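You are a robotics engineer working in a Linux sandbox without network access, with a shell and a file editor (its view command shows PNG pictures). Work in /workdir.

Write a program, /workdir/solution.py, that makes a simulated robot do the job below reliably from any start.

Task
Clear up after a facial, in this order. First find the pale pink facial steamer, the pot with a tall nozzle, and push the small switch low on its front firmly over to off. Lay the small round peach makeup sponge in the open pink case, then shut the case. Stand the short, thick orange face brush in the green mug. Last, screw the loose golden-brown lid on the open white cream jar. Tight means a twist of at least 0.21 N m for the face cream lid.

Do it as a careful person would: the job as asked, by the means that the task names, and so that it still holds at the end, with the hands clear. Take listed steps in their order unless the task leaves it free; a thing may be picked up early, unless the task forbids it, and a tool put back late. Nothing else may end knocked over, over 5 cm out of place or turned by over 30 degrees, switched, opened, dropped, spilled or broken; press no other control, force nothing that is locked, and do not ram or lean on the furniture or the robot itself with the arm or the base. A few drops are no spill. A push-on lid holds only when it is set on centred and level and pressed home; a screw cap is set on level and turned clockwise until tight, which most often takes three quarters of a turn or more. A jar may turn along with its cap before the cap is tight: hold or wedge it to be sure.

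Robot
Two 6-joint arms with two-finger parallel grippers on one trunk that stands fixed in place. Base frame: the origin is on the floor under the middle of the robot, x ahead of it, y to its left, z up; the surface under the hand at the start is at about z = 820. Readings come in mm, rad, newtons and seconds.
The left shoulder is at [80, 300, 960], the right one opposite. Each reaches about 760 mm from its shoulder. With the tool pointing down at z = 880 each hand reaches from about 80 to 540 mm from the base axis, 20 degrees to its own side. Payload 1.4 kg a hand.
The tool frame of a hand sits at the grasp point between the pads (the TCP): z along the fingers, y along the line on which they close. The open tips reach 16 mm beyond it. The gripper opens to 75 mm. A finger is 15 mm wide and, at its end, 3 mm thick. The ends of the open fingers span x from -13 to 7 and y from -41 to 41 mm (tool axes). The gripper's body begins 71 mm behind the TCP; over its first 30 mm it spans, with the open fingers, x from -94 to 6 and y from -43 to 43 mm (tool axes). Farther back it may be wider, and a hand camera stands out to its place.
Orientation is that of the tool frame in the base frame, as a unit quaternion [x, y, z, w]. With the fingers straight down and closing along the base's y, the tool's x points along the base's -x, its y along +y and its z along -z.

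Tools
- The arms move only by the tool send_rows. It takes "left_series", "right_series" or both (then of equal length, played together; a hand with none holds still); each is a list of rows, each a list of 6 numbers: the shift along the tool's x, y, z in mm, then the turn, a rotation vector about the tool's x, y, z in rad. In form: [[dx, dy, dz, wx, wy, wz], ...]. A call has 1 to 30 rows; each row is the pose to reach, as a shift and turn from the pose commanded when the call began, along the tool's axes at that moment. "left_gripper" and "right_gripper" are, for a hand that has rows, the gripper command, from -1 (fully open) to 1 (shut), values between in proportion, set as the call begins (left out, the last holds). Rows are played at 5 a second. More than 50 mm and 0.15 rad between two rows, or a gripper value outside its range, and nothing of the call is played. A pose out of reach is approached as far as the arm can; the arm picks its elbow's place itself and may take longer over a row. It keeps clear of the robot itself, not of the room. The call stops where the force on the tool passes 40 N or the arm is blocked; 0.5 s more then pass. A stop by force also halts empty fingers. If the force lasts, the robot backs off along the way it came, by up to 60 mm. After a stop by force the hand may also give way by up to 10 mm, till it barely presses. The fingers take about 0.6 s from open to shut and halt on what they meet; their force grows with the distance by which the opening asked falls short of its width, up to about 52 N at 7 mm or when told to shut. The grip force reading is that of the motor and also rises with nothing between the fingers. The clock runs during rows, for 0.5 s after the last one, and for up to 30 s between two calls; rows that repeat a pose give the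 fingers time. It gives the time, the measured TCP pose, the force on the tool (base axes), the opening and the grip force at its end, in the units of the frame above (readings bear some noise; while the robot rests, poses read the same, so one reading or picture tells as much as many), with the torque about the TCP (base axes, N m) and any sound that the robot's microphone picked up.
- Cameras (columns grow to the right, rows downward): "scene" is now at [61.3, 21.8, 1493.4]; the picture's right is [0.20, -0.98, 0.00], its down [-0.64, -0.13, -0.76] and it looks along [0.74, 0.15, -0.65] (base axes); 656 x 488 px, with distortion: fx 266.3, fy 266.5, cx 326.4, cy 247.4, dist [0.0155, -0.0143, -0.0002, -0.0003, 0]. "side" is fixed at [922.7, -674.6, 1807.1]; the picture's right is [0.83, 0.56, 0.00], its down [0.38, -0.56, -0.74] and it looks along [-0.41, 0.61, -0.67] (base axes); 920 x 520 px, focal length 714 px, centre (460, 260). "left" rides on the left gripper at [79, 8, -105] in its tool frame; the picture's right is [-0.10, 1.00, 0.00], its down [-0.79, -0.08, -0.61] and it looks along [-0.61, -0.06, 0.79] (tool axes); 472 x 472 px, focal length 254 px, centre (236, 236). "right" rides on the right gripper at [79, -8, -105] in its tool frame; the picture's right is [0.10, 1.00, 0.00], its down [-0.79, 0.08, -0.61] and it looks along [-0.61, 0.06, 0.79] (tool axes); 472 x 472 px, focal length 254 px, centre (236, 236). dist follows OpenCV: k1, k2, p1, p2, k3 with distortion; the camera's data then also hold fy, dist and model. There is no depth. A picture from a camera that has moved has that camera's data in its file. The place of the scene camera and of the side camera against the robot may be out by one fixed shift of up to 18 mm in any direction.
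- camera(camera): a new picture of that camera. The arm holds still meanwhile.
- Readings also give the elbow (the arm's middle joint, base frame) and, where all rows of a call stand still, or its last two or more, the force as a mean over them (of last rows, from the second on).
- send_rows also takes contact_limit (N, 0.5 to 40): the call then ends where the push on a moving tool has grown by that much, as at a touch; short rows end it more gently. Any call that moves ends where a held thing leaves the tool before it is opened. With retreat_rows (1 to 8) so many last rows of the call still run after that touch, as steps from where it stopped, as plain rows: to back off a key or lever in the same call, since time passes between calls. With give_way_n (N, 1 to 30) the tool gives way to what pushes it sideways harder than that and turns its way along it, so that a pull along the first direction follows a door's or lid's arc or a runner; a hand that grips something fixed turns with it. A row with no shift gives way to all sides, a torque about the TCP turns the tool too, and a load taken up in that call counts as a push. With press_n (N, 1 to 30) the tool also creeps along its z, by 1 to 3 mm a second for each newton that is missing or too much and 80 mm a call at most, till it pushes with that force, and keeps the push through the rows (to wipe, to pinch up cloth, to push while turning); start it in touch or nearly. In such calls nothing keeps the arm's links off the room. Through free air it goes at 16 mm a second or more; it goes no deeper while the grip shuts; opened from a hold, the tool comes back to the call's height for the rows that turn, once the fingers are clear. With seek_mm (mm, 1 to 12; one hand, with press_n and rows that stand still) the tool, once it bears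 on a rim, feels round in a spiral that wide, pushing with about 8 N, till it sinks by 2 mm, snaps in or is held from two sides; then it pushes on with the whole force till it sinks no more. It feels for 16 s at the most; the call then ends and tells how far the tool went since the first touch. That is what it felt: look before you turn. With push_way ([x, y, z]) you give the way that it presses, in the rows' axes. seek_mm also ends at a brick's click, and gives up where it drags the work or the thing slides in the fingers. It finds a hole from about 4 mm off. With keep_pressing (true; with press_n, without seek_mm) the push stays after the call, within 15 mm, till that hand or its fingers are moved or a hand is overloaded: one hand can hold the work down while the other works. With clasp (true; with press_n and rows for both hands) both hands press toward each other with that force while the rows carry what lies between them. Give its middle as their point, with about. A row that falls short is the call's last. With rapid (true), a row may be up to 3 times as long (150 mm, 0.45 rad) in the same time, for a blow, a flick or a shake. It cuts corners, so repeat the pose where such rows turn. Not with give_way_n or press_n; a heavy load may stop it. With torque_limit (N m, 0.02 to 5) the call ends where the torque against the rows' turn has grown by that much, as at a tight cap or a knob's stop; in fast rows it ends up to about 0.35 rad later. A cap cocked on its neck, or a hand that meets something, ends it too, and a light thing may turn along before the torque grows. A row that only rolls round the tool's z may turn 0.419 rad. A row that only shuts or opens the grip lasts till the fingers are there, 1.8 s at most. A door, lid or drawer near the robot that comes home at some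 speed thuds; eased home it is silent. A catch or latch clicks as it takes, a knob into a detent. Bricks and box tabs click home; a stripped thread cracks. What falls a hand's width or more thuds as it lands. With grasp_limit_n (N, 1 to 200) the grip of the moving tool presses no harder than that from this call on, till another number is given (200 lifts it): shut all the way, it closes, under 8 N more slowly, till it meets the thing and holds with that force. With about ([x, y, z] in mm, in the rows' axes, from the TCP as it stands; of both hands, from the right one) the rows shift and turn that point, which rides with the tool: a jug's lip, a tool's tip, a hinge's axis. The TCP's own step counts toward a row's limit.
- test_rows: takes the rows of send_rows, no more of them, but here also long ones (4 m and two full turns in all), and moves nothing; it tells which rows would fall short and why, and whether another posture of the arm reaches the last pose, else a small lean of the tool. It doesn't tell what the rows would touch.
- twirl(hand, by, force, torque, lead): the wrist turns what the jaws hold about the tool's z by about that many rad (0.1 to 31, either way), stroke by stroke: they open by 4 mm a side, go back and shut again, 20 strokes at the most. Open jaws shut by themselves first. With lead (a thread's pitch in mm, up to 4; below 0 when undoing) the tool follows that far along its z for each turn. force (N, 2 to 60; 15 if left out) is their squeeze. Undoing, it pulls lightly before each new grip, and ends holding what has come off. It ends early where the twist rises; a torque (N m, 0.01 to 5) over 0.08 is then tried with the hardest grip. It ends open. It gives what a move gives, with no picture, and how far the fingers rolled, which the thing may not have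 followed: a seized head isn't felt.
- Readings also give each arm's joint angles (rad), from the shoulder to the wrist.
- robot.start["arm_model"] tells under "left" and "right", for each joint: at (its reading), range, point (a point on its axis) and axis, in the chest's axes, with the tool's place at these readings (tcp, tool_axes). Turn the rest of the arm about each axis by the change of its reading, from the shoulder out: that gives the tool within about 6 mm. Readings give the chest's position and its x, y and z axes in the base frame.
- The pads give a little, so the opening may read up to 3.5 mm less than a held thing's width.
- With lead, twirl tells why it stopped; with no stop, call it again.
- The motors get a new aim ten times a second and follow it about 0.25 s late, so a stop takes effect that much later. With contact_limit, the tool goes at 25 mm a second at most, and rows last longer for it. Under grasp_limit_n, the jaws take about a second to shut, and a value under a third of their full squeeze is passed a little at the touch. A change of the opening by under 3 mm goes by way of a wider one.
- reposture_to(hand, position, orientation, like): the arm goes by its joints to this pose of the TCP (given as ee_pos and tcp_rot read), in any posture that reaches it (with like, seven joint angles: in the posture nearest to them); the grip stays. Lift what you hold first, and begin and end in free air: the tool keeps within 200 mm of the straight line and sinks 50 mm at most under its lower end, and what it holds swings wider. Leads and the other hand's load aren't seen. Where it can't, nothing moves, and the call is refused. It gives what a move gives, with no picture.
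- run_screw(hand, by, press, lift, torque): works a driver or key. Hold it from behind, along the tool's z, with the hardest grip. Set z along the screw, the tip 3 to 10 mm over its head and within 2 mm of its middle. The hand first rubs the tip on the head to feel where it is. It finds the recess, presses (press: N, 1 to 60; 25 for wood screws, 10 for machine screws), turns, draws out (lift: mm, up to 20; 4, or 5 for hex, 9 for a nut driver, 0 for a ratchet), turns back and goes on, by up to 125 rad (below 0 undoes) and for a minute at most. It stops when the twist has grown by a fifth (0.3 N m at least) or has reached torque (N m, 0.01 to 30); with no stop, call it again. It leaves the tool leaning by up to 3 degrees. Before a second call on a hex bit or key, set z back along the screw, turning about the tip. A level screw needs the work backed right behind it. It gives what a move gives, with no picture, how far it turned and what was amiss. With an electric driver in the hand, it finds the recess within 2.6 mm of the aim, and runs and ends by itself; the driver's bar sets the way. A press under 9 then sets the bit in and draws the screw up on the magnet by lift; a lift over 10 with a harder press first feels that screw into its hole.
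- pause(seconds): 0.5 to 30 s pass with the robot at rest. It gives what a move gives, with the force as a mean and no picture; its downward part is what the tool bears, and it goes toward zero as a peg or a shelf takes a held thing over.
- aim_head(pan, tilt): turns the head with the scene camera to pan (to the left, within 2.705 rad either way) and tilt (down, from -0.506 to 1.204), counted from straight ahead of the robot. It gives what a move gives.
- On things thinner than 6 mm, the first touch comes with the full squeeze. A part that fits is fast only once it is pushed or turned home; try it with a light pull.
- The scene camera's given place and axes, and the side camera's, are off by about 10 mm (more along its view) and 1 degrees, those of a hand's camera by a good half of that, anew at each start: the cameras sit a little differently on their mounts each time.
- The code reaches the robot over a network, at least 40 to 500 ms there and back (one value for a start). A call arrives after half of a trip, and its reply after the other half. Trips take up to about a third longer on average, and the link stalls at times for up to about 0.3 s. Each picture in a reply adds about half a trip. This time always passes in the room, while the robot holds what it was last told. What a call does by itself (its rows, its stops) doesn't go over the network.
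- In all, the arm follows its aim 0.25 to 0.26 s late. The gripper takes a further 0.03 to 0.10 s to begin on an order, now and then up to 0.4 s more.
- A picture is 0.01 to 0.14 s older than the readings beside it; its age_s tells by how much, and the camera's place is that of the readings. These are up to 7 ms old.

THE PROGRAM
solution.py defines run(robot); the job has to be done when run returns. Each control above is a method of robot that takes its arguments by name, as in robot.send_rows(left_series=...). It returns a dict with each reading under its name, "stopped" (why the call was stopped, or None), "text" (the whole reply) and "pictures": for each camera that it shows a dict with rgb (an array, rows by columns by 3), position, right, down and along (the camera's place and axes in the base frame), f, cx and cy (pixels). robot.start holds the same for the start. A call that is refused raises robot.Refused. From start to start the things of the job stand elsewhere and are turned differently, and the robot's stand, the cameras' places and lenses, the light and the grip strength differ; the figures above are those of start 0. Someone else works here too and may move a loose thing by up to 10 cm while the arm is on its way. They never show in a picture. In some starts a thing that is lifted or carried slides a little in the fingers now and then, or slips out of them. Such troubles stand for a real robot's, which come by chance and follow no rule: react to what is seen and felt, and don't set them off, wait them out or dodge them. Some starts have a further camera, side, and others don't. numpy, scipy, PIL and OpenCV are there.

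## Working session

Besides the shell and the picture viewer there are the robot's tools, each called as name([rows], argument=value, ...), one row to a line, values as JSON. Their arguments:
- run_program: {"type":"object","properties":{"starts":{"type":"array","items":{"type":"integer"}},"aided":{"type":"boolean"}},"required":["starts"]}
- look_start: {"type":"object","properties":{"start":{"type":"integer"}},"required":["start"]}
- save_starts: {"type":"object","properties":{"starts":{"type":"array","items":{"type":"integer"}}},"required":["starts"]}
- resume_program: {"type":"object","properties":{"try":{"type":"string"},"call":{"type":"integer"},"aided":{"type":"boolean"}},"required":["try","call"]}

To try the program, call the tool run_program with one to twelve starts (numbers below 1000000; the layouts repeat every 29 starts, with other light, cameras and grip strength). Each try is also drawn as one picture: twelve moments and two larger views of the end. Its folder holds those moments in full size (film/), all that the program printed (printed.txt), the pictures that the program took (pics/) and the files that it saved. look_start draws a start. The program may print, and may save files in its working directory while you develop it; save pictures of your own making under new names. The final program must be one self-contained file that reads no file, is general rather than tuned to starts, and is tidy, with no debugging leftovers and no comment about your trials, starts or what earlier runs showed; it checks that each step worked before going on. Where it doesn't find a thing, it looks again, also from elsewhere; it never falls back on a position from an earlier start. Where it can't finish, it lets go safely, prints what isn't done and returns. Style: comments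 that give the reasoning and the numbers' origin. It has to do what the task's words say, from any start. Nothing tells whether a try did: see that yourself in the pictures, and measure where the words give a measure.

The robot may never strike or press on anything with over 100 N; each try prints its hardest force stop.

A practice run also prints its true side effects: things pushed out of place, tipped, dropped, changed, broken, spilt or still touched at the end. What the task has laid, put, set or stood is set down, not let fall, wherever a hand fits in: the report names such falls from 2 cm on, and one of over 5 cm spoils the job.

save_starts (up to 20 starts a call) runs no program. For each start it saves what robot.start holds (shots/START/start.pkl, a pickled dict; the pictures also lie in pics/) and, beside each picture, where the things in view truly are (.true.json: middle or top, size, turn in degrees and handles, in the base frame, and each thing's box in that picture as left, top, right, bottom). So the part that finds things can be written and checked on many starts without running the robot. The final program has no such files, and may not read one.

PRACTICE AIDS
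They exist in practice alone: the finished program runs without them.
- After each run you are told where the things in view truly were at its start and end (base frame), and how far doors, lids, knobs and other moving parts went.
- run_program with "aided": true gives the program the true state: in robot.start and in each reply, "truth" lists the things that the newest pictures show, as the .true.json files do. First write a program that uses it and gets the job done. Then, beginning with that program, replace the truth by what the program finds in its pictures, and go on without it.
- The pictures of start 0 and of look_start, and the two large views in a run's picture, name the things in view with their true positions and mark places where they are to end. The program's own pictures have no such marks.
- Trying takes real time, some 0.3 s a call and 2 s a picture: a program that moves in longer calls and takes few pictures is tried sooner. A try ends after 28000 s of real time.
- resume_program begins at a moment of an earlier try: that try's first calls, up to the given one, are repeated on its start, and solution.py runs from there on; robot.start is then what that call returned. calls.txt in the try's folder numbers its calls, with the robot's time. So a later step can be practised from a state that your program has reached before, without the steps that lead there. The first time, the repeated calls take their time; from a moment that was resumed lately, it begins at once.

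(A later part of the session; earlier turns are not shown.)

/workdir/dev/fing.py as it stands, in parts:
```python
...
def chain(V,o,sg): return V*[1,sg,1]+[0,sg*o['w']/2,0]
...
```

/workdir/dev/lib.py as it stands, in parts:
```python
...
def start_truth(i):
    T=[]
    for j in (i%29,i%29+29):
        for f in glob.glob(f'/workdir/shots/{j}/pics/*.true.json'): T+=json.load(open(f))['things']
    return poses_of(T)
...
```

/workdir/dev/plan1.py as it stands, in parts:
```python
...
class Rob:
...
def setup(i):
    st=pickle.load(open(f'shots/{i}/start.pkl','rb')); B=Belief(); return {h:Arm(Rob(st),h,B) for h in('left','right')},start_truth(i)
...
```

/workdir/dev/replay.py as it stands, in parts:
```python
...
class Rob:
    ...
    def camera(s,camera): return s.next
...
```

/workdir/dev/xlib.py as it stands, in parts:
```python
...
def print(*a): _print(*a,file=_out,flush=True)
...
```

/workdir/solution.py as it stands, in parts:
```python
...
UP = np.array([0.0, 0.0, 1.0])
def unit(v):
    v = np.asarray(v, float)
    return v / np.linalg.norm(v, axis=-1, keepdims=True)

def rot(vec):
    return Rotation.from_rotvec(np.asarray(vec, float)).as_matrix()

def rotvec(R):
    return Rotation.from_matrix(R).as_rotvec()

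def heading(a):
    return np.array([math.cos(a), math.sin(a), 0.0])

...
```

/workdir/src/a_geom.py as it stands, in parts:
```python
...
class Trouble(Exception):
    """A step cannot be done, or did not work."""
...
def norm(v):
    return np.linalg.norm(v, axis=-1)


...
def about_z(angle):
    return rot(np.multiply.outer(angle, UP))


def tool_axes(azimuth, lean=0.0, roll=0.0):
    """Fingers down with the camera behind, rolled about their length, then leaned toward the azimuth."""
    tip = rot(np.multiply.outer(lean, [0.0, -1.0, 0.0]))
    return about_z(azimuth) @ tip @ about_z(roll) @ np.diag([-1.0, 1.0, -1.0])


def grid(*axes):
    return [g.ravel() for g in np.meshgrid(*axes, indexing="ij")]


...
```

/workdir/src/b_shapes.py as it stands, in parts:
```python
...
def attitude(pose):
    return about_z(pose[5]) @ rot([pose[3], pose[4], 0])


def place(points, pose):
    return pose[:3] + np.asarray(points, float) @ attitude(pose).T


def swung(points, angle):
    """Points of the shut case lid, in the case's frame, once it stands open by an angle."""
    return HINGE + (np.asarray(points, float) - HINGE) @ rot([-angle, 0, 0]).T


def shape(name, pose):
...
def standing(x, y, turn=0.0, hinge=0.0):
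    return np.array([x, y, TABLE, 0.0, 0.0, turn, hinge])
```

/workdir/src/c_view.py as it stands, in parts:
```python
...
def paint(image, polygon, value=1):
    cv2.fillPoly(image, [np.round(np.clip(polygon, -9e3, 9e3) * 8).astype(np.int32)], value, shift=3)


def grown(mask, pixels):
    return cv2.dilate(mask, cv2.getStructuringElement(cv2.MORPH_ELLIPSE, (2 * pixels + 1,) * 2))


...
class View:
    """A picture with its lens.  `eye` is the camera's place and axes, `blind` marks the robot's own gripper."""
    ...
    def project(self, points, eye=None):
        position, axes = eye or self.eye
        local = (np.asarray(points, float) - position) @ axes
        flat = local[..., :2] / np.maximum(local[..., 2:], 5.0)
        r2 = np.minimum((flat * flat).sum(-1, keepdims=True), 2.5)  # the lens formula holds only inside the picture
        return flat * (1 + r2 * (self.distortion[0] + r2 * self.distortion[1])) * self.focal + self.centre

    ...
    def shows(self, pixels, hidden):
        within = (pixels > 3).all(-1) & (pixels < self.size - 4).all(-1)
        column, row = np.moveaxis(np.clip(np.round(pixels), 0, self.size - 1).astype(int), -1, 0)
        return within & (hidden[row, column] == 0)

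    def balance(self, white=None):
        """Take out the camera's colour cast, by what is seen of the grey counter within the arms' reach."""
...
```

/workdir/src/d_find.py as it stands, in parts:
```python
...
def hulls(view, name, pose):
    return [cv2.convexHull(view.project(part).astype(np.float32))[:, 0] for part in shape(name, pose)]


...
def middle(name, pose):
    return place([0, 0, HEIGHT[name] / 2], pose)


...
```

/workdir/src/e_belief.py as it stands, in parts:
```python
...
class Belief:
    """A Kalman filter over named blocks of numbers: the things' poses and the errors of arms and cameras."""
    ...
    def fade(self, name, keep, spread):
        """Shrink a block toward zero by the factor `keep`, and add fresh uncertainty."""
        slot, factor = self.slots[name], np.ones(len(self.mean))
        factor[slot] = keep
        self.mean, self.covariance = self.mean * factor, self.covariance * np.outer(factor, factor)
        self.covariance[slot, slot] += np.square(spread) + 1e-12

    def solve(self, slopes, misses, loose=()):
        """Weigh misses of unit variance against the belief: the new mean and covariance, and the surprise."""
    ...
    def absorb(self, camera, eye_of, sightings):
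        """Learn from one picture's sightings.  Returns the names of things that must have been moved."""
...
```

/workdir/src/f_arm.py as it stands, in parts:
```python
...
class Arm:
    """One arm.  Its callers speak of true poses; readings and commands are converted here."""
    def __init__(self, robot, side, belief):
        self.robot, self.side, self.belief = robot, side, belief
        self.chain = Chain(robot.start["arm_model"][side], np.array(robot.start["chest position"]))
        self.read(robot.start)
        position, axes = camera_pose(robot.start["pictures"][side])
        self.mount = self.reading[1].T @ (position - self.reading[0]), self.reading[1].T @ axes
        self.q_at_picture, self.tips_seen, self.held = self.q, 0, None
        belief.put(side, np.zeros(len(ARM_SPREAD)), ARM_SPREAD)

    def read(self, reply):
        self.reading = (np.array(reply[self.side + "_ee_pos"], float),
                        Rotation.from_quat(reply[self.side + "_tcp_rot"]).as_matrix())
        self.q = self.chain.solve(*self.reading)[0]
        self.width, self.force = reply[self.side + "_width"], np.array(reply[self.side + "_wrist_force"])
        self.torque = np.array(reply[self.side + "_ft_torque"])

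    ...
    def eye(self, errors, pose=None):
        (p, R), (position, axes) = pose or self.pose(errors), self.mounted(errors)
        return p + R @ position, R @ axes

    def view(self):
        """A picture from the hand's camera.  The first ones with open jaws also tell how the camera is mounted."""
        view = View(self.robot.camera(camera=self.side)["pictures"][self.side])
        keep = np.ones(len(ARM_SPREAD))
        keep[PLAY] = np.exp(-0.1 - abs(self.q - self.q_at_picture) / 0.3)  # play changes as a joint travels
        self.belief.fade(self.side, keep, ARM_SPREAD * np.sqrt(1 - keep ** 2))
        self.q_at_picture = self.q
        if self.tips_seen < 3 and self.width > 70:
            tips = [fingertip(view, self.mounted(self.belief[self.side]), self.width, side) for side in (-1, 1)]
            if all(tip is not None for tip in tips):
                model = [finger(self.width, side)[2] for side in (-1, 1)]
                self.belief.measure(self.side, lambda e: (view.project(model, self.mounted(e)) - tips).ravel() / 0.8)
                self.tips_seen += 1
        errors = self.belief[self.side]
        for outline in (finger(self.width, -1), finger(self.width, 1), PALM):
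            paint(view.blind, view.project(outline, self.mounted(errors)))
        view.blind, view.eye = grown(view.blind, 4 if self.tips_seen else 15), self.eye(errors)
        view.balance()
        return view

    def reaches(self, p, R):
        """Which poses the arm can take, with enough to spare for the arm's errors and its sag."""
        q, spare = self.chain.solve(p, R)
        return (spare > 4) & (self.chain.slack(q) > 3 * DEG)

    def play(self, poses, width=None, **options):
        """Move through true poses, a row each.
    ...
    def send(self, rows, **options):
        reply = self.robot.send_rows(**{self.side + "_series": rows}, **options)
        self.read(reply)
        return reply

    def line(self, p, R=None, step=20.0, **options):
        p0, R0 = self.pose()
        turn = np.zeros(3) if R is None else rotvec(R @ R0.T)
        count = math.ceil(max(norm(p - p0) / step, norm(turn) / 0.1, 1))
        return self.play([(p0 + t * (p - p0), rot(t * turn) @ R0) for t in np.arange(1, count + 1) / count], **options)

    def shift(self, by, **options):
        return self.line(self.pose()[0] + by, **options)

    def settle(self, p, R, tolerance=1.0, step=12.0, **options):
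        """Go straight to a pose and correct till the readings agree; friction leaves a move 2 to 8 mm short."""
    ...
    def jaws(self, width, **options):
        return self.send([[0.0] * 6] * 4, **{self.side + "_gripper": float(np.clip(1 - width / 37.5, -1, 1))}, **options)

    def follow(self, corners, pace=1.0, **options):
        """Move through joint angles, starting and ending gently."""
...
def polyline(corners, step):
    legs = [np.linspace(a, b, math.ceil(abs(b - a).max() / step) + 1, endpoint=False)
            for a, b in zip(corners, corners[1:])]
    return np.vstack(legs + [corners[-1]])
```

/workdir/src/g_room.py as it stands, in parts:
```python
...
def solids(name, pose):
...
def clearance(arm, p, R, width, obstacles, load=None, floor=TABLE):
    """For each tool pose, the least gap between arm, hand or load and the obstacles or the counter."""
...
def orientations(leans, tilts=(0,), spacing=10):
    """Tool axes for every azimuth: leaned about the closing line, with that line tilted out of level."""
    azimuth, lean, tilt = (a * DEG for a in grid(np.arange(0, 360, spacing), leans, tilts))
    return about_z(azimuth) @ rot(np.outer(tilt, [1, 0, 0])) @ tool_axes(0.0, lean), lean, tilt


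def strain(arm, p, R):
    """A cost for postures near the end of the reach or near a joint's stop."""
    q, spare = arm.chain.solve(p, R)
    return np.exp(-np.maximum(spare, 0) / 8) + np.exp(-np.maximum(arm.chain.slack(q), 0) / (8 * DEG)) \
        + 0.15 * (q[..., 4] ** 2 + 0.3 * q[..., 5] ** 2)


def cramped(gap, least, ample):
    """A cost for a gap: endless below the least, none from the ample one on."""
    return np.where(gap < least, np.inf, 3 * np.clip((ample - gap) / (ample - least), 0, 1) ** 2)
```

```bash
cd /workdir && cat > dev/plan2.py <<'E'
from plan1 import *
def place_only(arms,T):
    Rq,lq,tq=orientations(np.arange(-40,66,5),(-30,-20,-10,0,10,20,30),7.5); out=[]
    for h,a in arms.items():
      for fall in (2,10,18,26,34,42,50):
         best=[]
         for off in(-14,0,14):
          cq=place([off,0,3+14+fall],T['case']); q=cq+[0,0,1]-Rq@[0,0,9]; m=np.flatnonzero(a.reaches(q,Rq))
          if not len(m): continue
          g=clearance(a,q[m],Rq[m],56,solids('case',T['case'])); v=g.argmax()
          best.append((g[v].round(1),off,np.degrees([lq[m[v]],tq[m[v]]]).round().tolist()))
         if best and max(best)[0]>3: out.append((h,fall,max(best))); break
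    return out
for i in(1,22,27,28,12,20):
    arms,T=setup(i); print(i,T['case'][:2],np.degrees(T['case'][5]).round(),[ (h,norm(T['sponge'][:2]-a.chain.foot[:2]).round()) for h,a in arms.items()])
    for op in(100,120,137): T['case'][6]=op*DEG; print('   open',op,place_only(arms,T))
E
python3 dev/plan2.py | sed 's/np.float64//g'
```

```text
1 [ 669. -133.] 63.0 [('left', (680.0)), ('right', (662.0))]
   open 100 [('right', 18, ((3.6), 0, [20.0, 30.0]))]
   open 120 [('right', 10, ((5.1), 0, [35.0, 10.0]))]
   open 137 [('right', 10, ((5.8), 0, [45.0, 0.0]))]
22 [589. -67.] 154.0 [('left', (613.0)), ('right', (641.0))]
   open 100 [('left', 18, ((5.5), 0, [50.0, 10.0])), ('right', 10, ((4.7), 0, [15.0, -20.0]))]
   open 120 [('left', 10, ((3.2), -14, [45.0, 20.0])), ('right', 2, ((8.5), 0, [30.0, 0.0]))]
   open 137 [('left', 10, ((3.2), -14, [45.0, 20.0])), ('right', 2, ((9.3), 0, [30.0, 0.0]))]
27 [514.  30.] 6.0 [('left', (592.0)), ('right', (669.0))]
   open 100 [('left', 2, ((5.5), 0, [15.0, 10.0])), ('right', 2, ((7.9), 0, [35.0, 0.0]))]
   open 120 [('left', 2, ((11.0), 0, [20.0, 0.0])), ('right', 2, ((8.5), 0, [30.0, 0.0]))]
   open 137 [('left', 2, ((11.0), 0, [20.0, 0.0])), ('right', 2, ((8.5), 0, [30.0, 0.0]))]
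28 [ 610. -125.] 28.0 [('left', (658.0)), ('right', (685.0))]
   open 100 [('right', 10, ((5.2), 0, [15.0, 20.0]))]
   open 120 [('left', 34, ((4.6), 0, [50.0, 30.0])), ('right', 2, ((3.2), 0, [25.0, 10.0]))]
   open 137 [('left', 18, ((3.6), 14, [55.0, 20.0])), ('right', 2, ((3.2), 0, [25.0, 10.0]))]
12 [ 531. -162.] -169.0 [('left', (613.0)), ('right', (641.0))]
   open 100 [('left', 10, ((5.6), 0, [50.0, 0.0])), ('right', 2, ((8.1), 0, [15.0, 0.0]))]
   open 120 [('left', 10, ((5.6), 0, [50.0, 0.0])), ('right', 2, ((10.5), 0, [25.0, 0.0]))]
   open 137 [('left', 10, ((5.6), 0, [50.0, 0.0])), ('right', 2, ((10.5), 0, [25.0, 0.0]))]
20 [ 436. -146.] 149.0 [('left', (613.0)), ('right', (642.0))]
   open 100 [('left', 2, ((5.3), 0, [30.0, 10.0])), ('right', 2, ((9.3), 0, [15.0, 0.0]))]
   open 120 [('left', 2, ((5.3), 0, [30.0, 10.0])), ('right', 2, ((11.0), 0, [20.0, 0.0]))]
   open 137 [('left', 2, ((5.3), 0, [30.0, 10.0])), ('right', 2, ((11.0), 0, [20.0, 0.0]))]
```

```bash
cd /workdir && cat >> src/g_room.py <<'E'


def cheapest(cost, extra, batch=24):
    """The least of cost + extra(indices), and its index.  `extra` is slow and never negative."""
    order, best = np.argsort(cost), (np.inf, 0)
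    for first in range(0, len(order), batch):
        chunk = order[first:first + batch]
        chunk = chunk[cost[chunk] < best[0]]
        if not len(chunk):
            break
        total = cost[chunk] + extra(chunk)
        best = min(best, (total.min(), chunk[total.argmin()]))
    return best


class Plan:
    """A tool pose at a thing, and the straight way out of it.  `spot` is the thing's place when it was planned."""

    def __init__(self, cost, arm, p, R, out, spot):
        self.cost, self.arm, self.p, self.R, self.out, self.spot = cost, arm, p, R, out, spot


def plan_contact(arm, p, R, out, cost, width, obstacles, spot, least=2.0, ample=12.0, floor=TABLE - 8):
    """The cheapest of some contact poses that the arm reaches, and enters with room to spare.

    The counter is taken as lower than it is, since fingertips are meant to come near it.
    """
    reachable = arm.reaches(p, R) & arm.reaches(p + out, R)
    cost = np.where(reachable, cost + strain(arm, p, R) + 0.5 * strain(arm, p + out, R), np.inf)

    def tightness(k):
        gap = clearance(arm, p[k], R[k], width, obstacles, floor=floor)
        for share in (0.25, 0.5, 0.75, 1):
            free = np.flatnonzero(gap >= least)
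            gap[free] = np.minimum(gap[free], clearance(arm, (p[k] + share * out[k])[free], R[k][free], width,
                                                        obstacles, floor=floor))
        return cramped(gap, least, ample)

    total, k = cheapest(cost, tightness)
    return Plan(total, arm, p[k], R[k], out[k], spot)
E
cat > src/h_bench.py <<'E'
# ------------------------------------------------------------------------------------------- the place of work

OPEN = 75.0
SCENE_SPREAD = np.array([10, 10, 14, 1.2 * DEG, 1.2 * DEG, 1.2 * DEG])  # from the brief


class Grip:
    """A thing in the hand.  Its pose is kept as if the hand were still at `frame`, where it took the thing."""

    def __init__(self, name, pose, frame):
        self.name, self.pose, self.frame = name, pose, frame

    def in_tool(self, points):
        return (points - self.frame[0]) @ self.frame[1]

    def point(self, height):
        return self.in_tool(place([0, 0, height], self.pose))

    def axis(self):
        return attitude(self.pose)[:, 2] @ self.frame[1]

    def cloud(self):
        points = self.in_tool(np.vstack(shape(self.name, self.pose))[::5])
        return np.column_stack([points, np.zeros(len(points))])


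class Bench:
    """The two arms and what is known of the things."""

    def __init__(self, robot):
        self.robot, self.belief = robot, Belief()
        self.arms = [Arm(robot, side, self.belief) for side in ("left", "right")]
        self.belief.put("scene", np.zeros(6), SCENE_SPREAD)
        self.known = set()  # things that stand on the counter by themselves, at a place that is known
        self.parked, self.last_view = set(), None

    def __getitem__(self, name):
        return self.belief[name]

    def obstacles(self, *but):
        return [solid for name in self.known - set(but) for solid in solids(name, self[name])]

    # Looking

    def cover(self, view, name):
        """The pixels in which a thing can't show, for the gripper or a nearer thing."""
        def depth(thing):
            return norm(middle(thing, self[thing]) - view.eye[0])

        mask = np.zeros_like(view.blind)
        for other in self.known - {name, "switch"}:
            ahead = ((np.vstack(shape(other, self[other])) - view.eye[0]) @ view.eye[1][:, 2]).min() > 10
            if name in self.known and ahead and depth(other) < depth(name) and (name, other) != ("switch", "steamer"):
                for hull in hulls(view, other, self[other]):
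                    paint(mask, hull)
        return grown(mask, 2) | view.blind

    def learn(self, view, camera, eye_of, wanted, lost):
        """Match a picture against all that should show in it.  Returns the names of the things that were seen.

        `wanted` things are looked for as far as someone may have shoved them, `lost` ones everywhere in reach.
        """
        sightings = []
        for name in sorted(self.known | set(lost)):
            hidden, sighting = self.cover(view, name), None
            if name in self.known and view.shows(view.project(middle(name, self[name])), hidden):
                sighting = find(view, name, self[name], 45, hidden)
            if not sighting and name in wanted and name in self.known:
                sighting = find(view, name, self[name], 150, hidden)
            if not sighting and name in lost:
                hinge = self[name][6] if name in self.belief else 100 * DEG * (name == "case")
                sighting = find(view, name, standing(520, 180, 0, hinge), 520, view.blind, turned=True)
                if sighting:
                    self.enter(name, sighting.pose)
            if sighting:
                sightings.append(sighting)
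        if sightings:
            self.belief.absorb(camera, eye_of, sightings)
        view.eye, self.last_view = eye_of(self[camera]), view
        return {s.name for s in sightings}

    def enter(self, name, pose):
        """Take note of a thing that rests on the counter."""
        lying = abs(pose[4]) > 1
        self.belief.put(name, [*pose[:2], TABLE + 15.5 * lying, 0, 92 * DEG * lying, *pose[5:]],
                        ON_COUNTER + np.array([0, 0, 3, 0, 0.05, 0, 0]) * lying)
        self.known.add(name)

    def overview(self, lost=()):
        """Look with the head's camera, the arms out of its way."""
        for arm in self.arms:
            self.park(arm)
        view = View(self.robot.camera(camera="scene")["pictures"]["scene"])
        position, axes = view.eye

        def eye_of(errors):
            return position + errors[:3], axes @ rot(errors[3:])

        view.eye = eye_of(self["scene"])
        view.balance()
        return self.learn(view, "scene", eye_of, self.known, lost)

    def look(self, arm, *wanted, lost=()):
        """Look with a hand's camera.  A held thing is measured too, and counts as seen only if it is still there."""
        view, seen, grip = arm.view(), set(), arm.held
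        if grip:
            view.eye = arm.eye(self[arm.side], grip.frame)
            # The pads keep it centred and square to their closing line; it can slide and swing between them.
            sighting = find(view, grip.name, grip.pose, 40, view.blind, freedom=np.array([6, 6, 6, .06, .06, .06, 1e-3]))
            if sighting:
                grip.pose, seen = sighting.pose, {grip.name}
            mask = np.zeros_like(view.blind)
            for hull in hulls(view, grip.name, grip.pose):
                paint(mask, hull)
            view.blind, view.eye = view.blind | grown(mask, 3), arm.eye(self[arm.side])
        return seen | self.learn(view, arm.side, arm.eye, wanted, lost)

    # Moving about

    def posture(self, arm, swing, radius=300.0, height=1030.0):
        """A raised posture, drawn in, with the arm's plane swung away from straight ahead to its own side."""
        azimuth = math.copysign(swing, arm.chain.foot[1])
        return np.append((arm.chain.foot + radius * heading(azimuth))[:2], height), tool_axes(azimuth, 12 * DEG)

    def park(self, arm):
        if arm.side not in self.parked:
            self.travel(arm, *self.posture(arm, 0))
            arm.follow([arm.angles(), arm.chain.solve(*self.posture(arm, 85 * DEG, 255))[0]])
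            self.parked.add(arm.side)

    def travel(self, arm, p, R, width=None):
        """Go to a pose by the lowest way that keeps clear of the things.  Only one arm is out at a time."""
        if arm.side in self.parked:
            for other in self.arms:
                self.park(other)
            arm.follow([arm.angles(), arm.chain.solve(*self.posture(arm, 0))[0]])
            self.parked.remove(arm.side)
        load, obstacles = arm.held and arm.held.cloud(), self.obstacles()

        def gaps(q):  # the counter counts as 35 mm higher, for low clutter that isn't looked for
            return clearance(arm, *arm.chain.pose(q), max(arm.width, width or 0), obstacles, load, TABLE + 35)

        def raised(p, R):
            inward = unit((arm.chain.foot - p) * [1, 1, 0])
            for height in (0, 35, 70, 110, 160):
                spots = p + height * (UP + np.outer([0, 0.3, 0.6, 1, 1.5], inward))
                reached = arm.reaches(spots, np.tile(R, (len(spots), 1, 1))) | (height == 0)
                if reached.any():
                    yield height, arm.chain.solve(spots[reached.argmax()], R)[0]

        ups, downs = list(raised(*arm.pose())), list(raised(p, R))
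        start, end = ups[0][1], downs[0][1]
        first, last = gaps(np.array([start, end])) - 3
        best = (-np.inf, None)
        for _, corners in sorted(((h0 + h1, [start, a, b, end]) for h0, a in ups for h1, b in downs),
                                 key=lambda way: way[0]):
            q = polyline(corners, 0.04)
            track = arm.chain.pose(q)[0]
            # 30 mm of room are asked for, but less near the ends, which may lie close to things.
            need = np.minimum(30, np.minimum(first + 0.25 * norm(track - track[0]), last + 0.25 * norm(track - p)))
            best = max(best, ((gaps(q) - need).min(), corners), key=lambda way: way[0])
            if best[0] >= 0:
                break
        if best[0] < -18:
            raise Trouble("there is no clear way for the hand")
        return arm.follow(best[1], 0.7 if arm.held else 1.0, width=width)
E
cat > src/i_hands.py <<'E'
# ------------------------------------------------------------------------------------- approaching and carrying

class Lost(Trouble):
    """A thing is not where it was thought to be, in the hand or on the counter."""


def aimed(bench, plan, name):
    """A plan's contact point, kept with its thing as the pictures correct that thing's place."""
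    return plan.p + middle(name, bench[name]) - plan.spot


def approach(bench, name, planner, width=None, stops=(1.0, 0.45)):
    """Bring a hand up to a thing by stages, looking at each, and plan anew if the thing has been moved."""
    for _ in range(6):
        plan = planner()
        if plan.cost == np.inf:
            raise Trouble(f"no way to get a hand at the {name}")
        arm, turn = plan.arm, bench[name][5]
        bench.travel(arm, plan.p + plan.out, plan.R, width)
        for stage, share in enumerate(stops):
            if stage:
                arm.settle(aimed(bench, plan, name) + share * plan.out, plan.R, 2.0)
            before, seen = middle(name, bench[name]), bench.look(arm, name)
            if arm.held and arm.held.name not in seen:
                raise Lost(arm.held.name)
            if name not in seen:
                raise Lost(name)
            now = middle(name, bench[name])
            if norm(now - before) > (6 if stage else 15) or (name == "case" and abs(bench[name][5] - turn) > 6 * DEG):
                break
        else:
            return plan
        arm.line(plan.p + plan.out, plan.R)
        bench.look(arm, name)  # someone may still have been pushing it
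    raise Trouble(f"the {name} does not keep still")


# For each thing that is carried: the height on it at which it is gripped, the point of the pads (tool x, y, z)
# that is put there, the jaws' opening on the way in, their squeeze, and the openings that mean a hold.
HOLDS = {
    "sponge": (15.0, [0, 0, 9], 72, 6, (15, 56)),
    "brush": (98.0, [-4, 0, 2], 50, 25, (10, 33)),
    "lid": (7.0, [-1, 0, 11.5], OPEN, 35, (53, 63)),
}


def plan_pick(bench, name, leans, follow_up):
    """The best grip on a thing, by either hand, counting what `follow_up` says it costs to put it down."""
    height, pad, width = HOLDS[name][:3]
    pose = bench[name]
    R, lean, _ = orientations(leans)
    if abs(pose[4]) > 1:  # a lying brush is taken across its length
        square = abs(R[:, :, 1] @ attitude(pose)[:, 2]) < 0.1
        R, lean, pad = R[square], lean[square], [0, 0, 9]
    p = place([0, 0, height], pose) - R @ pad
    out = 60 * unit(UP * 0.5 - R[:, :, 2])
    # Grips that hold the thing alike differ only in how easy they are to reach.
    alike = np.round(attitude(pose)[:, 2] @ R[:, :, 0] * 4) * (abs(pose[4]) > 1) + 100 * lean
    plans = [plan_contact(arm, p[k], R[k], out[k], np.zeros(k.sum()), width, bench.obstacles(name), middle(name, pose),
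                          least=5, ample=20, floor=TABLE - 18)
             for arm in bench.arms for k in (alike == kind for kind in np.unique(alike))]
    cost = np.array([plan.cost + 0.3 * (plan.arm.side in bench.parked) for plan in plans])
    total, k = cheapest(cost, lambda ks: [follow_up(plans[k].arm, Grip(name, pose, (plans[k].p, plans[k].R))).cost
                                          for k in ks], batch=1)
    plans[k].cost = total
    return plans[k]


def pick(bench, name, planner):
    _, _, width, squeeze, (least, most) = HOLDS[name]
    plan = approach(bench, name, planner, width)
    arm = plan.arm
    arm.settle(aimed(bench, plan, name) + 0.15 * plan.out, plan.R, 1.5)
    arm.settle(aimed(bench, plan, name), plan.R)
    pose = bench[name]
    arm.jaws(0, grasp_limit_n=squeeze)
    frame = arm.pose()
    pose[:3] -= frame[1][:, 1] * ((place([0, 0, HOLDS[name][0]], pose) - frame[0]) @ frame[1][:, 1])  # jaws centre it
    arm.held = Grip(name, pose, frame)
    bench.known.remove(name)
    arm.shift(0.4 * plan.out + 5 * UP, step=8)
    if not least < arm.width < most or name not in bench.look(arm):
        raise Lost(name)
    return arm


def uprights(grip, R, allowed):
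    """Of some tool axes, those that hold a thing within an angle of upright or nearly; the latter are righted."""
    axis = R @ grip.axis()
    tilt = np.arccos(np.clip(axis[:, 2], -1, 1))
    excess = np.maximum(tilt - allowed, 0)
    keep = excess < 6 * DEG
    return (rot(unit(np.cross(axis, UP)) * excess[:, None]) @ R)[keep], (tilt - excess)[keep]
E
cat > src/j_steps.py <<'E'
# --------------------------------------------------------------------------------------------------- the steps

TIP = np.array([0.0, 0.0, 16.0])


def switch_off(bench):
    def planner():
        # The shut fingertips make a blade; rolled level it fits the rocker's lower half, the camera off to the side.
        azimuth, lean, roll = (a * DEG for a in grid(np.arange(-45, 46, 7.5), np.arange(36, 62, 3),
                                                     np.r_[-114:-60:8, 66:115:8]))
        pose = bench["switch"]
        R = about_z(pose[5]) @ tool_axes(azimuth, lean, roll)
        inward = heading(pose[5])
        out = 55 * unit(0.3 * UP - inward - R[:, :, 2])
        cost = 3 * (1 - R[:, :, 2] @ inward) + 2 * abs(R[:, 2, 0])
        p = place([-5, 0, 10.5], pose) - R @ TIP
        return min((plan_contact(arm, p, R, out, cost, 0, bench.obstacles("switch"), middle("switch", pose), 6, 18)
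                    for arm in bench.arms), key=lambda plan: plan.cost)

    plan = approach(bench, "switch", planner, 0)
    arm, inward = plan.arm, heading(bench["switch"][5])
    arm.settle(aimed(bench, plan, "switch") - 9 * inward + 2 * UP, plan.R, 1.5)
    bench.look(arm, "switch")
    arm.settle(aimed(bench, plan, "switch") - 7 * inward, plan.R)
    for depth in (4, 8, 12):
        reply = arm.line(aimed(bench, plan, "switch") + depth * inward, plan.R, 4)
        note(reply["text"][-200:], arm.pose()[0] - aimed(bench, plan, "switch"), arm.force)
        arm.view()
    arm.line(aimed(bench, plan, "switch") - 20 * inward + 5 * UP, plan.R)
    arm.line(aimed(bench, plan, "switch") + plan.out, plan.R)
    bench.belief.fade("switch", 1, [0, 0, 0, 0, 0, 0, 0.2])
    bench.look(arm, "switch")


def plan_sponge_drop(bench, arm, grip):
    pose = bench["case"]
    R, tilt = uprights(grip, orientations(np.arange(-30, 61, 6), np.arange(-30, 31, 10))[0], 35 * DEG)
    k, fall = grid(np.arange(len(R)), [1.0, 9, 17, 28])
    R, tilt = R[k], tilt[k]
    height = 3 + fall + np.hypot(SPONGE_R * np.sin(tilt), SPONGE_H / 2 * np.cos(tilt))
    p = pose[:3] + np.outer(height, UP) - R @ grip.point(SPONGE_H / 2)
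    cost = (tilt / (25 * DEG)) ** 2 + (fall / 14) ** 2
    return plan_contact(arm, p, R, np.outer(48 - fall, UP), cost, 58, bench.obstacles("sponge"),
                        middle("case", pose), 2, 8)


def stow_sponge(bench):
    arm = pick(bench, "sponge", lambda: plan_pick(bench, "sponge", np.arange(0, 56, 5),
                                                  lambda arm, grip: plan_sponge_drop(bench, arm, grip)))
    plan = approach(bench, "case", lambda: plan_sponge_drop(bench, arm, arm.held), stops=(1.0, 0.9))
    arm.settle(aimed(bench, plan, "case") + 0.5 * plan.out, plan.R, 1.5)
    arm.settle(aimed(bench, plan, "case"), plan.R, 1.5)
    arm.view()
    arm.jaws(59)
    arm.held = None
    arm.view()
    arm.shift(plan.out, step=8)
    bench.look(arm, "case")


def plan_shut(bench):
    pose = bench["case"]
    angles = np.append(np.arange(pose[6], 4 * DEG, -8 * DEG), 0)
    spots = np.array([place(swung([0, -20, 40.5], angle), pose) for angle in angles])
    normals = np.array([attitude(pose) @ rot([-angle, 0, 0])[:, 2] for angle in angles])
    R = orientations(np.arange(-20, 56, 7.5), (-30, -15, 0, 15, 30), 15)[0]
    others, best = bench.obstacles("case"), Plan(np.inf, *[None] * 5)

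    def touching(arm, R, step):
        """Where the tool is when it touches the lid at one of the angles, and how far its tip then stands off."""
        lid, off = solids("case", np.append(pose[:6], angles[step]))[1:], np.zeros(len(R))
        for _ in range(3):
            p = spots[step] + np.outer(off, normals[step]) - R @ TIP
            off -= np.minimum(clearance(arm, p, R, 0, lid), 0) * 1.3
        return spots[step] + np.outer(off, normals[step]) - R @ TIP, off

    for arm in bench.arms:
        ends = [spots[0] + 15 * normals[0] + 35 * UP, spots[0] + 15 * normals[0], spots[len(spots) // 2], spots[-1]]
        able = R[np.all([arm.reaches(end - R @ TIP, R) for end in ends], 0)]
        if not len(able):
            continue
        p, off = touching(arm, able, 0)
        last = touching(arm, able, -1)[0]
        cost = off / 6 + (1 + able[:, 2, 2]) + 0.3 * (arm.side in bench.parked) + 0.5 * strain(arm, last, able)
        cost += cramped(clearance(arm, last, able, 0, others), 8, 25)
        plan = plan_contact(arm, p + 13 * normals[0], able, np.tile(35 * UP, (len(able), 1)), cost, 0,
                            bench.obstacles(), middle("case", pose), 5, 10)
        if plan.cost < best.cost:
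            best, plan.arc = plan, [touching(arm, plan.R[None], step)[0][0] - plan.p for step in range(len(angles))]
    return best


def shut_case(bench):
    plan = approach(bench, "case", lambda: plan_shut(bench), 0, stops=(1.0, 1.0))
    arm, start = plan.arm, aimed(bench, plan, "case")
    arm.settle(start, plan.R, 2.0)
    for part in np.array_split(np.array(plan.arc), 3):
        reply = arm.play([(start + offset, plan.R) for offset in part])
        note(reply["text"][-200:], arm.force)
        arm.view()
    for depth in (5, 10, 15):
        reply = arm.line(start + plan.arc[-1] - depth * UP, plan.R, 4)
        note(reply["text"][-200:], arm.pose()[0] - start - plan.arc[-1], arm.force)
        arm.view()
    arm.line(start + plan.arc[-1] + 45 * UP, plan.R)
    arm.line(start + plan.arc[-1] + 45 * UP, plan.R)
    bench.belief.put("case", np.append(bench["case"][:6], 0), ON_COUNTER)
    bench.look(arm, "case")


def plan_brush_drop(bench, arm, grip):
    R, tilt = uprights(grip, orientations(np.arange(-60, 76, 5))[0], 8 * DEG)
    p = bench["mug"][:3] + 5 * UP - R @ grip.point(0) - 55 * R @ grip.axis() * [1, 1, 0]
    return plan_contact(arm, p, R, np.tile(112 * UP, (len(R), 1)), (tilt / (6 * DEG)) ** 2, 36,
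                        bench.obstacles("brush"), middle("mug", bench["mug"]), 3, 12)


def stand_brush(bench):
    arm = pick(bench, "brush", lambda: plan_pick(bench, "brush", np.arange(0, 51, 5),
                                                 lambda arm, grip: plan_brush_drop(bench, arm, grip)))
    plan = approach(bench, "mug", lambda: plan_brush_drop(bench, arm, arm.held), stops=(1.0, 0.97))
    arm.settle(aimed(bench, plan, "mug") + 0.2 * plan.out, plan.R, 3)
    arm.settle(aimed(bench, plan, "mug"), plan.R, 1.5)
    arm.view()
    arm.jaws(36)
    arm.held = None
    arm.shift(55 * unit(UP - plan.R[:, 2]), step=8)
    bench.look(arm, "mug")


def plan_lid_seat(bench, arm, grip):
    R = uprights(grip, orientations(np.arange(-10, 46, 5))[0], 0)[0]
    seat = bench["jar"][:3] + JAR_H * UP
    p = seat - R @ grip.point(0)
    turned = about_z(-60 * DEG) @ R
    cost = np.where(arm.reaches(seat - turned @ grip.point(0), turned), strain(arm, seat - turned @ grip.point(0), turned), np.inf)
    return plan_contact(arm, p, R, np.tile(35 * UP, (len(R), 1)), cost + 2 * (1 + R[:, 2, 2]), 70,
                        bench.obstacles("lid", "jar"), middle("jar", bench["jar"]), 5, 20)


def screw_lid(bench):
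    arm = pick(bench, "lid", lambda: plan_pick(bench, "lid", np.arange(0, 41, 5),
                                               lambda arm, grip: plan_lid_seat(bench, arm, grip)))
    plan = approach(bench, "jar", lambda: plan_lid_seat(bench, arm, arm.held), stops=(1.0, 0.7))
    experiment(bench, arm, plan)


def prepare(bench):
    for arm in bench.arms:
        arm.view(bench.robot.start)
        p, R = arm.pose()
        arm.line(p + [-30, 0, 120], tool_axes(0.0, 10 * DEG), 30)
    bench.robot.aim_head(pan=0.3, tilt=0.9)
    bench.overview(lost=("steamer", "sponge", "case", "brush", "mug", "lid", "jar"))
    bench.belief.put("switch", np.append(bench["steamer"][:5], [0, 9 * DEG]), [20, 20, 0.4, 0.004, 0.004, 0.1, 0.05])
    bench.known.add("switch")
E
python3 - <<'E'
s=open('/workdir/src/f_arm.py').read()
s=s.replace('''    def view(self):''','''    def view(self, reply=None):''').replace('''View(self.robot.camera(camera=self.side)["pictures"][self.side])''','''View((reply or self.robot.camera(camera=self.side))["pictures"][self.side])''')
open('/workdir/src/f_arm.py','w').write(s)
E
cat > dev/wrap.py <<'E'

# ==== development wrapper
import pickle, time as _time, traceback
np.set_printoptions(suppress=True, precision=1, linewidth=220)
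_out = open('out.txt', 'w')
def note(*a): print(*[str(x).replace('\n', ' | ') for x in a], file=_out, flush=True)
class _Log:
    def __init__(s, robot):
        s.r = robot; s.items = [('start', {}, robot.start)]; s.start = robot.start; s.Refused = robot.Refused; s.n = 0
    def __getattr__(s, name):
        f = getattr(s.r, name)
        def g(**k):
            out = f(**k); s.n += 1; s.items.append((name, k, out))
            extra = {a: b for a, b in out.items() if 'sound' in a or 'heard' in a}
            if out.get('stopped') or extra: note(f'#{s.n}', name, 'STOPPED', out.get('stopped'), extra)
            return out
        return g
_looks = []
_absorb, _learn, _find, _look = Belief.absorb, Bench.learn, find, Bench.look
_found = []
def find(view, name, *a, **k):
    s = _find(view, name, *a, **k); _found.append((name, s, view.eye)); return s
def _learn2(self, view, camera, eye_of, wanted, lost):
    before = {n: self[n] for n in self.known}
    seen = _learn(self, view, camera, eye_of, wanted, lost)
    _looks.append(dict(n=self.robot.n, camera=camera, eye=view.eye, blind=np.packbits(view.blind), found=[(n, s and s.pose, s and (s.overlap, s.support), e, s and s.pixels[s.weight > .3]) for n, s, e in _found], belief={n: self[n] for n in self.known}))
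    txt = ' '.join(f"{n}:{s.overlap:.2f}/{s.support:.2f}" + (f"/{norm(self[n][:3] - before[n][:3]):.1f}" if n in before else '') if s else f"{n}:-" for n, s, e in _found); _found.clear()
    note(f'#{self.robot.n} look', camera, wanted if camera != 'scene' else '', txt)
    for a in self.arms:
        if a.held and a.side == camera: note('    held', a.held.point(HOLDS[a.held.name][0]), np.degrees(np.arcsin(a.held.axis()[:2])), 'w', a.width)
    return seen
Bench.learn = _learn2
def _absorb2(self, *a):
    m = _absorb(self, *a)
    if m: note('    MOVED', m)
    return m
Belief.absorb = _absorb2
_travel = Bench.travel
def _travel2(self, arm, p, R, width=None):
    note(f'#{self.robot.n} travel', arm.side, p, 'q', np.degrees(arm.chain.solve(p, R)[0]).round(), 'lean', round(math.degrees(math.acos(-R[2, 2])))); return _travel(self, arm, p, R, width)
Bench.travel = _travel2
_settle = Arm.settle
def _settle2(self, p, R, *a, **k):
    n = self.robot.n; r = _settle(self, p, R, *a, **k); q, A = self.pose()
    note(f'#{self.robot.n} settle {self.robot.n - n}x', p, 'err', q - p, np.degrees(rotvec(A @ R.T)), 'F', self.force); return r
Arm.settle = _settle2
def _wrap(main):
    def run(robot):
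        robot = _Log(robot)
        try: main(robot)
        except Exception: note(traceback.format_exc()); print(traceback.format_exc()[-400:])
        finally:
            note('cpu', _time.process_time())
            pickle.dump((robot.items, _looks), open('log.pkl', 'wb'))
    return run
E
cat > dev/e1.py <<'E'
def experiment(bench, arm, plan):
    grip = arm.held
    def target(h):
        R = uprights(grip, plan.R[None], 0)[0][0]
        return bench["jar"][:3] + (JAR_H + h) * UP - R @ grip.point(0), R
    arm.settle(*target(8)); bench.look(arm, "jar")
    arm.settle(*target(3))
    def tell(r, tag):
        p, R = arm.pose(); T = {t['name']: t for t in r.get('truth', [])}
        note(tag, 'lid foot', p + R @ grip.point(0) - bench['jar'][:3], 'F', arm.force, 'T', arm.torque.tolist(), 'w', arm.width, r['stopped'], 'roll', round(math.degrees(arm.q[5])), [(k, T[k]['centre'], T[k].get('yaw'), T[k].get('tilt')) for k in ('face cream lid', 'face cream jar') if k in T])
    for i in range(4):
        r = arm.shift(-4 * UP, step=2); tell(r, 'down')
    tell(bench.robot.camera(camera=arm.side) | {'stopped': None}, 'pic')
    for stroke in range(7):
        p, R = arm.pose(); c = grip.point(0); down = R.T @ -UP
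        n = 10
        r = arm.send([[0, 0, 0, *map(float, down * (60 * DEG) * k / n)] for k in range(1, n + 1)], about=c.tolist(), press_n=12, push_way=down.tolist(), torque_limit=0.45)
        tell(r, f'stroke {stroke}'); note(r['text'][:300])
        tell(bench.robot.camera(camera=arm.side) | {'stopped': None}, 'pic')
        turned = rotvec(R.T @ arm.pose()[1]) @ down
        r = arm.send([[0.0] * 6] * 3, **{arm.side + '_gripper': -1.0}, press_n=1, push_way=down.tolist()) if 0 else None
        p1 = arm.pose()[0]
        for i in range(12):
            if arm.force[2] < 3 and i > 1 or arm.pose()[0][2] > p1[2] + 0.8: break
            r = arm.send([[*map(float, -4 * down), 0, 0, 0]])
        tell(r, f'eased {i}')
        r = arm.jaws(72); tell(r, 'opened')
        seat = p1 * [0, 0, 1] + bench['jar'][:3] * [1, 1, 0] - (plan.R @ c) * [1, 1, 0]
        p, R = arm.pose(); centre = p + R @ c
        arm.play([(centre - about_z(turned * k / 8) @ R @ c, about_z(turned * k / 8) @ R) for k in range(1, 9)])
        arm.settle(seat, plan.R)
        r = arm.jaws(0); tell(r, 'shut')
    arm.jaws(75); arm.held = None; arm.shift(60 * UP); bench.look(arm)

def main(robot):
    bench = Bench(robot)
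    prepare(bench)
    for step in (switch_off, stow_sponge, shut_case, stand_brush, screw_lid):
        note('=====', step.__name__)
        step(bench)
    bench.overview()
run = _wrap(main)
E
cat > build.sh <<'E'
#!/bin/bash
# usage: build.sh [dev files...]  (no arguments: the final program)
cd /workdir
python3 - "$@" <<'P'
import glob,sys
parts=[open(f).read().strip('\n') for f in sorted(glob.glob('src/[a-z]_*.py'))]
if sys.argv[1:]: parts+=[open('dev/wrap.py').read()]+[open(f).read() for f in sys.argv[1:]]
open('solution.py','w').write('\n\n\n'.join(parts)+'\n')
P
python3 -c "import ast;ast.parse(open('solution.py').read())"
E
chmod +x build.sh; ./build.sh dev/e1.py; cat > dev/plan3.py <<'E'
from plan1 import *
def bench_of(i):
    st=pickle.load(open(f'shots/{i}/start.pkl','rb')); b=Bench(Rob(st)); T=start_truth(i)
    for n in T: b.enter(n,T[n])
    b.parked={'right'}
    return b
def show(p):
    if p.cost==np.inf: return 'INF'
    q=np.degrees(p.arm.chain.solve(p.p,p.R)[0]).round()
    return f"{p.cost:.1f}{p.arm.side[0]} l{math.degrees(math.acos(-p.R[2,2])):.0f} r{q[5]:.0f}"
if __name__=='__main__':
  for i in range(29):
    b=bench_of(i); o=f'{i:2d}'
    for n,leans,f in(('sponge',np.arange(0,56,5),plan_sponge_drop),('brush',np.arange(0,51,5),plan_brush_drop),('lid',np.arange(0,41,5),plan_lid_seat)):
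        t=time.time(); p=plan_pick(b,n,leans,lambda a,g:f(b,a,g)); o+=f' | {n} {show(p)}'
        if p.cost<np.inf: d=f(b,p.arm,Grip(n,b[n],(p.p,p.R))); o+=' > '+show(d)
        o+=f' {time.time()-t:.0f}s'; b.known.discard(n)
        if n=='sponge': t=time.time(); o+=f' | shut {show(plan_shut(b))} {time.time()-t:.0f}s'
    print(o,flush=True)
E
python3 dev/plan3.py
```

```text
Traceback (most recent call last):
  File "/workdir/dev/plan3.py", line 15, in <module>
    t=time.time(); p=plan_pick(b,n,leans,lambda a,g:f(b,a,g)); o+=f' | {n} {show(p)}'
                     ~~~~~~~~~^^^^^^^^^^^^^^^^^^^^^^^^^^^^^^^
  File "/workdir/src/i_hands.py", line 58, in plan_pick
    alike = np.round(attitude(pose)[:, 2] @ R[:, :, 0] * 4) * (abs(pose[4]) > 1) + 100 * lean
                     ~~~~~~~~~~~~~~~~~~~~~^~~~~~~~~~~~
ValueError: matmul: Input operand 1 has a mismatch in its core dimension 0, with gufunc signature (n?,k),(k,m?)->(n?,m?) (size 432 is different from 3)
```

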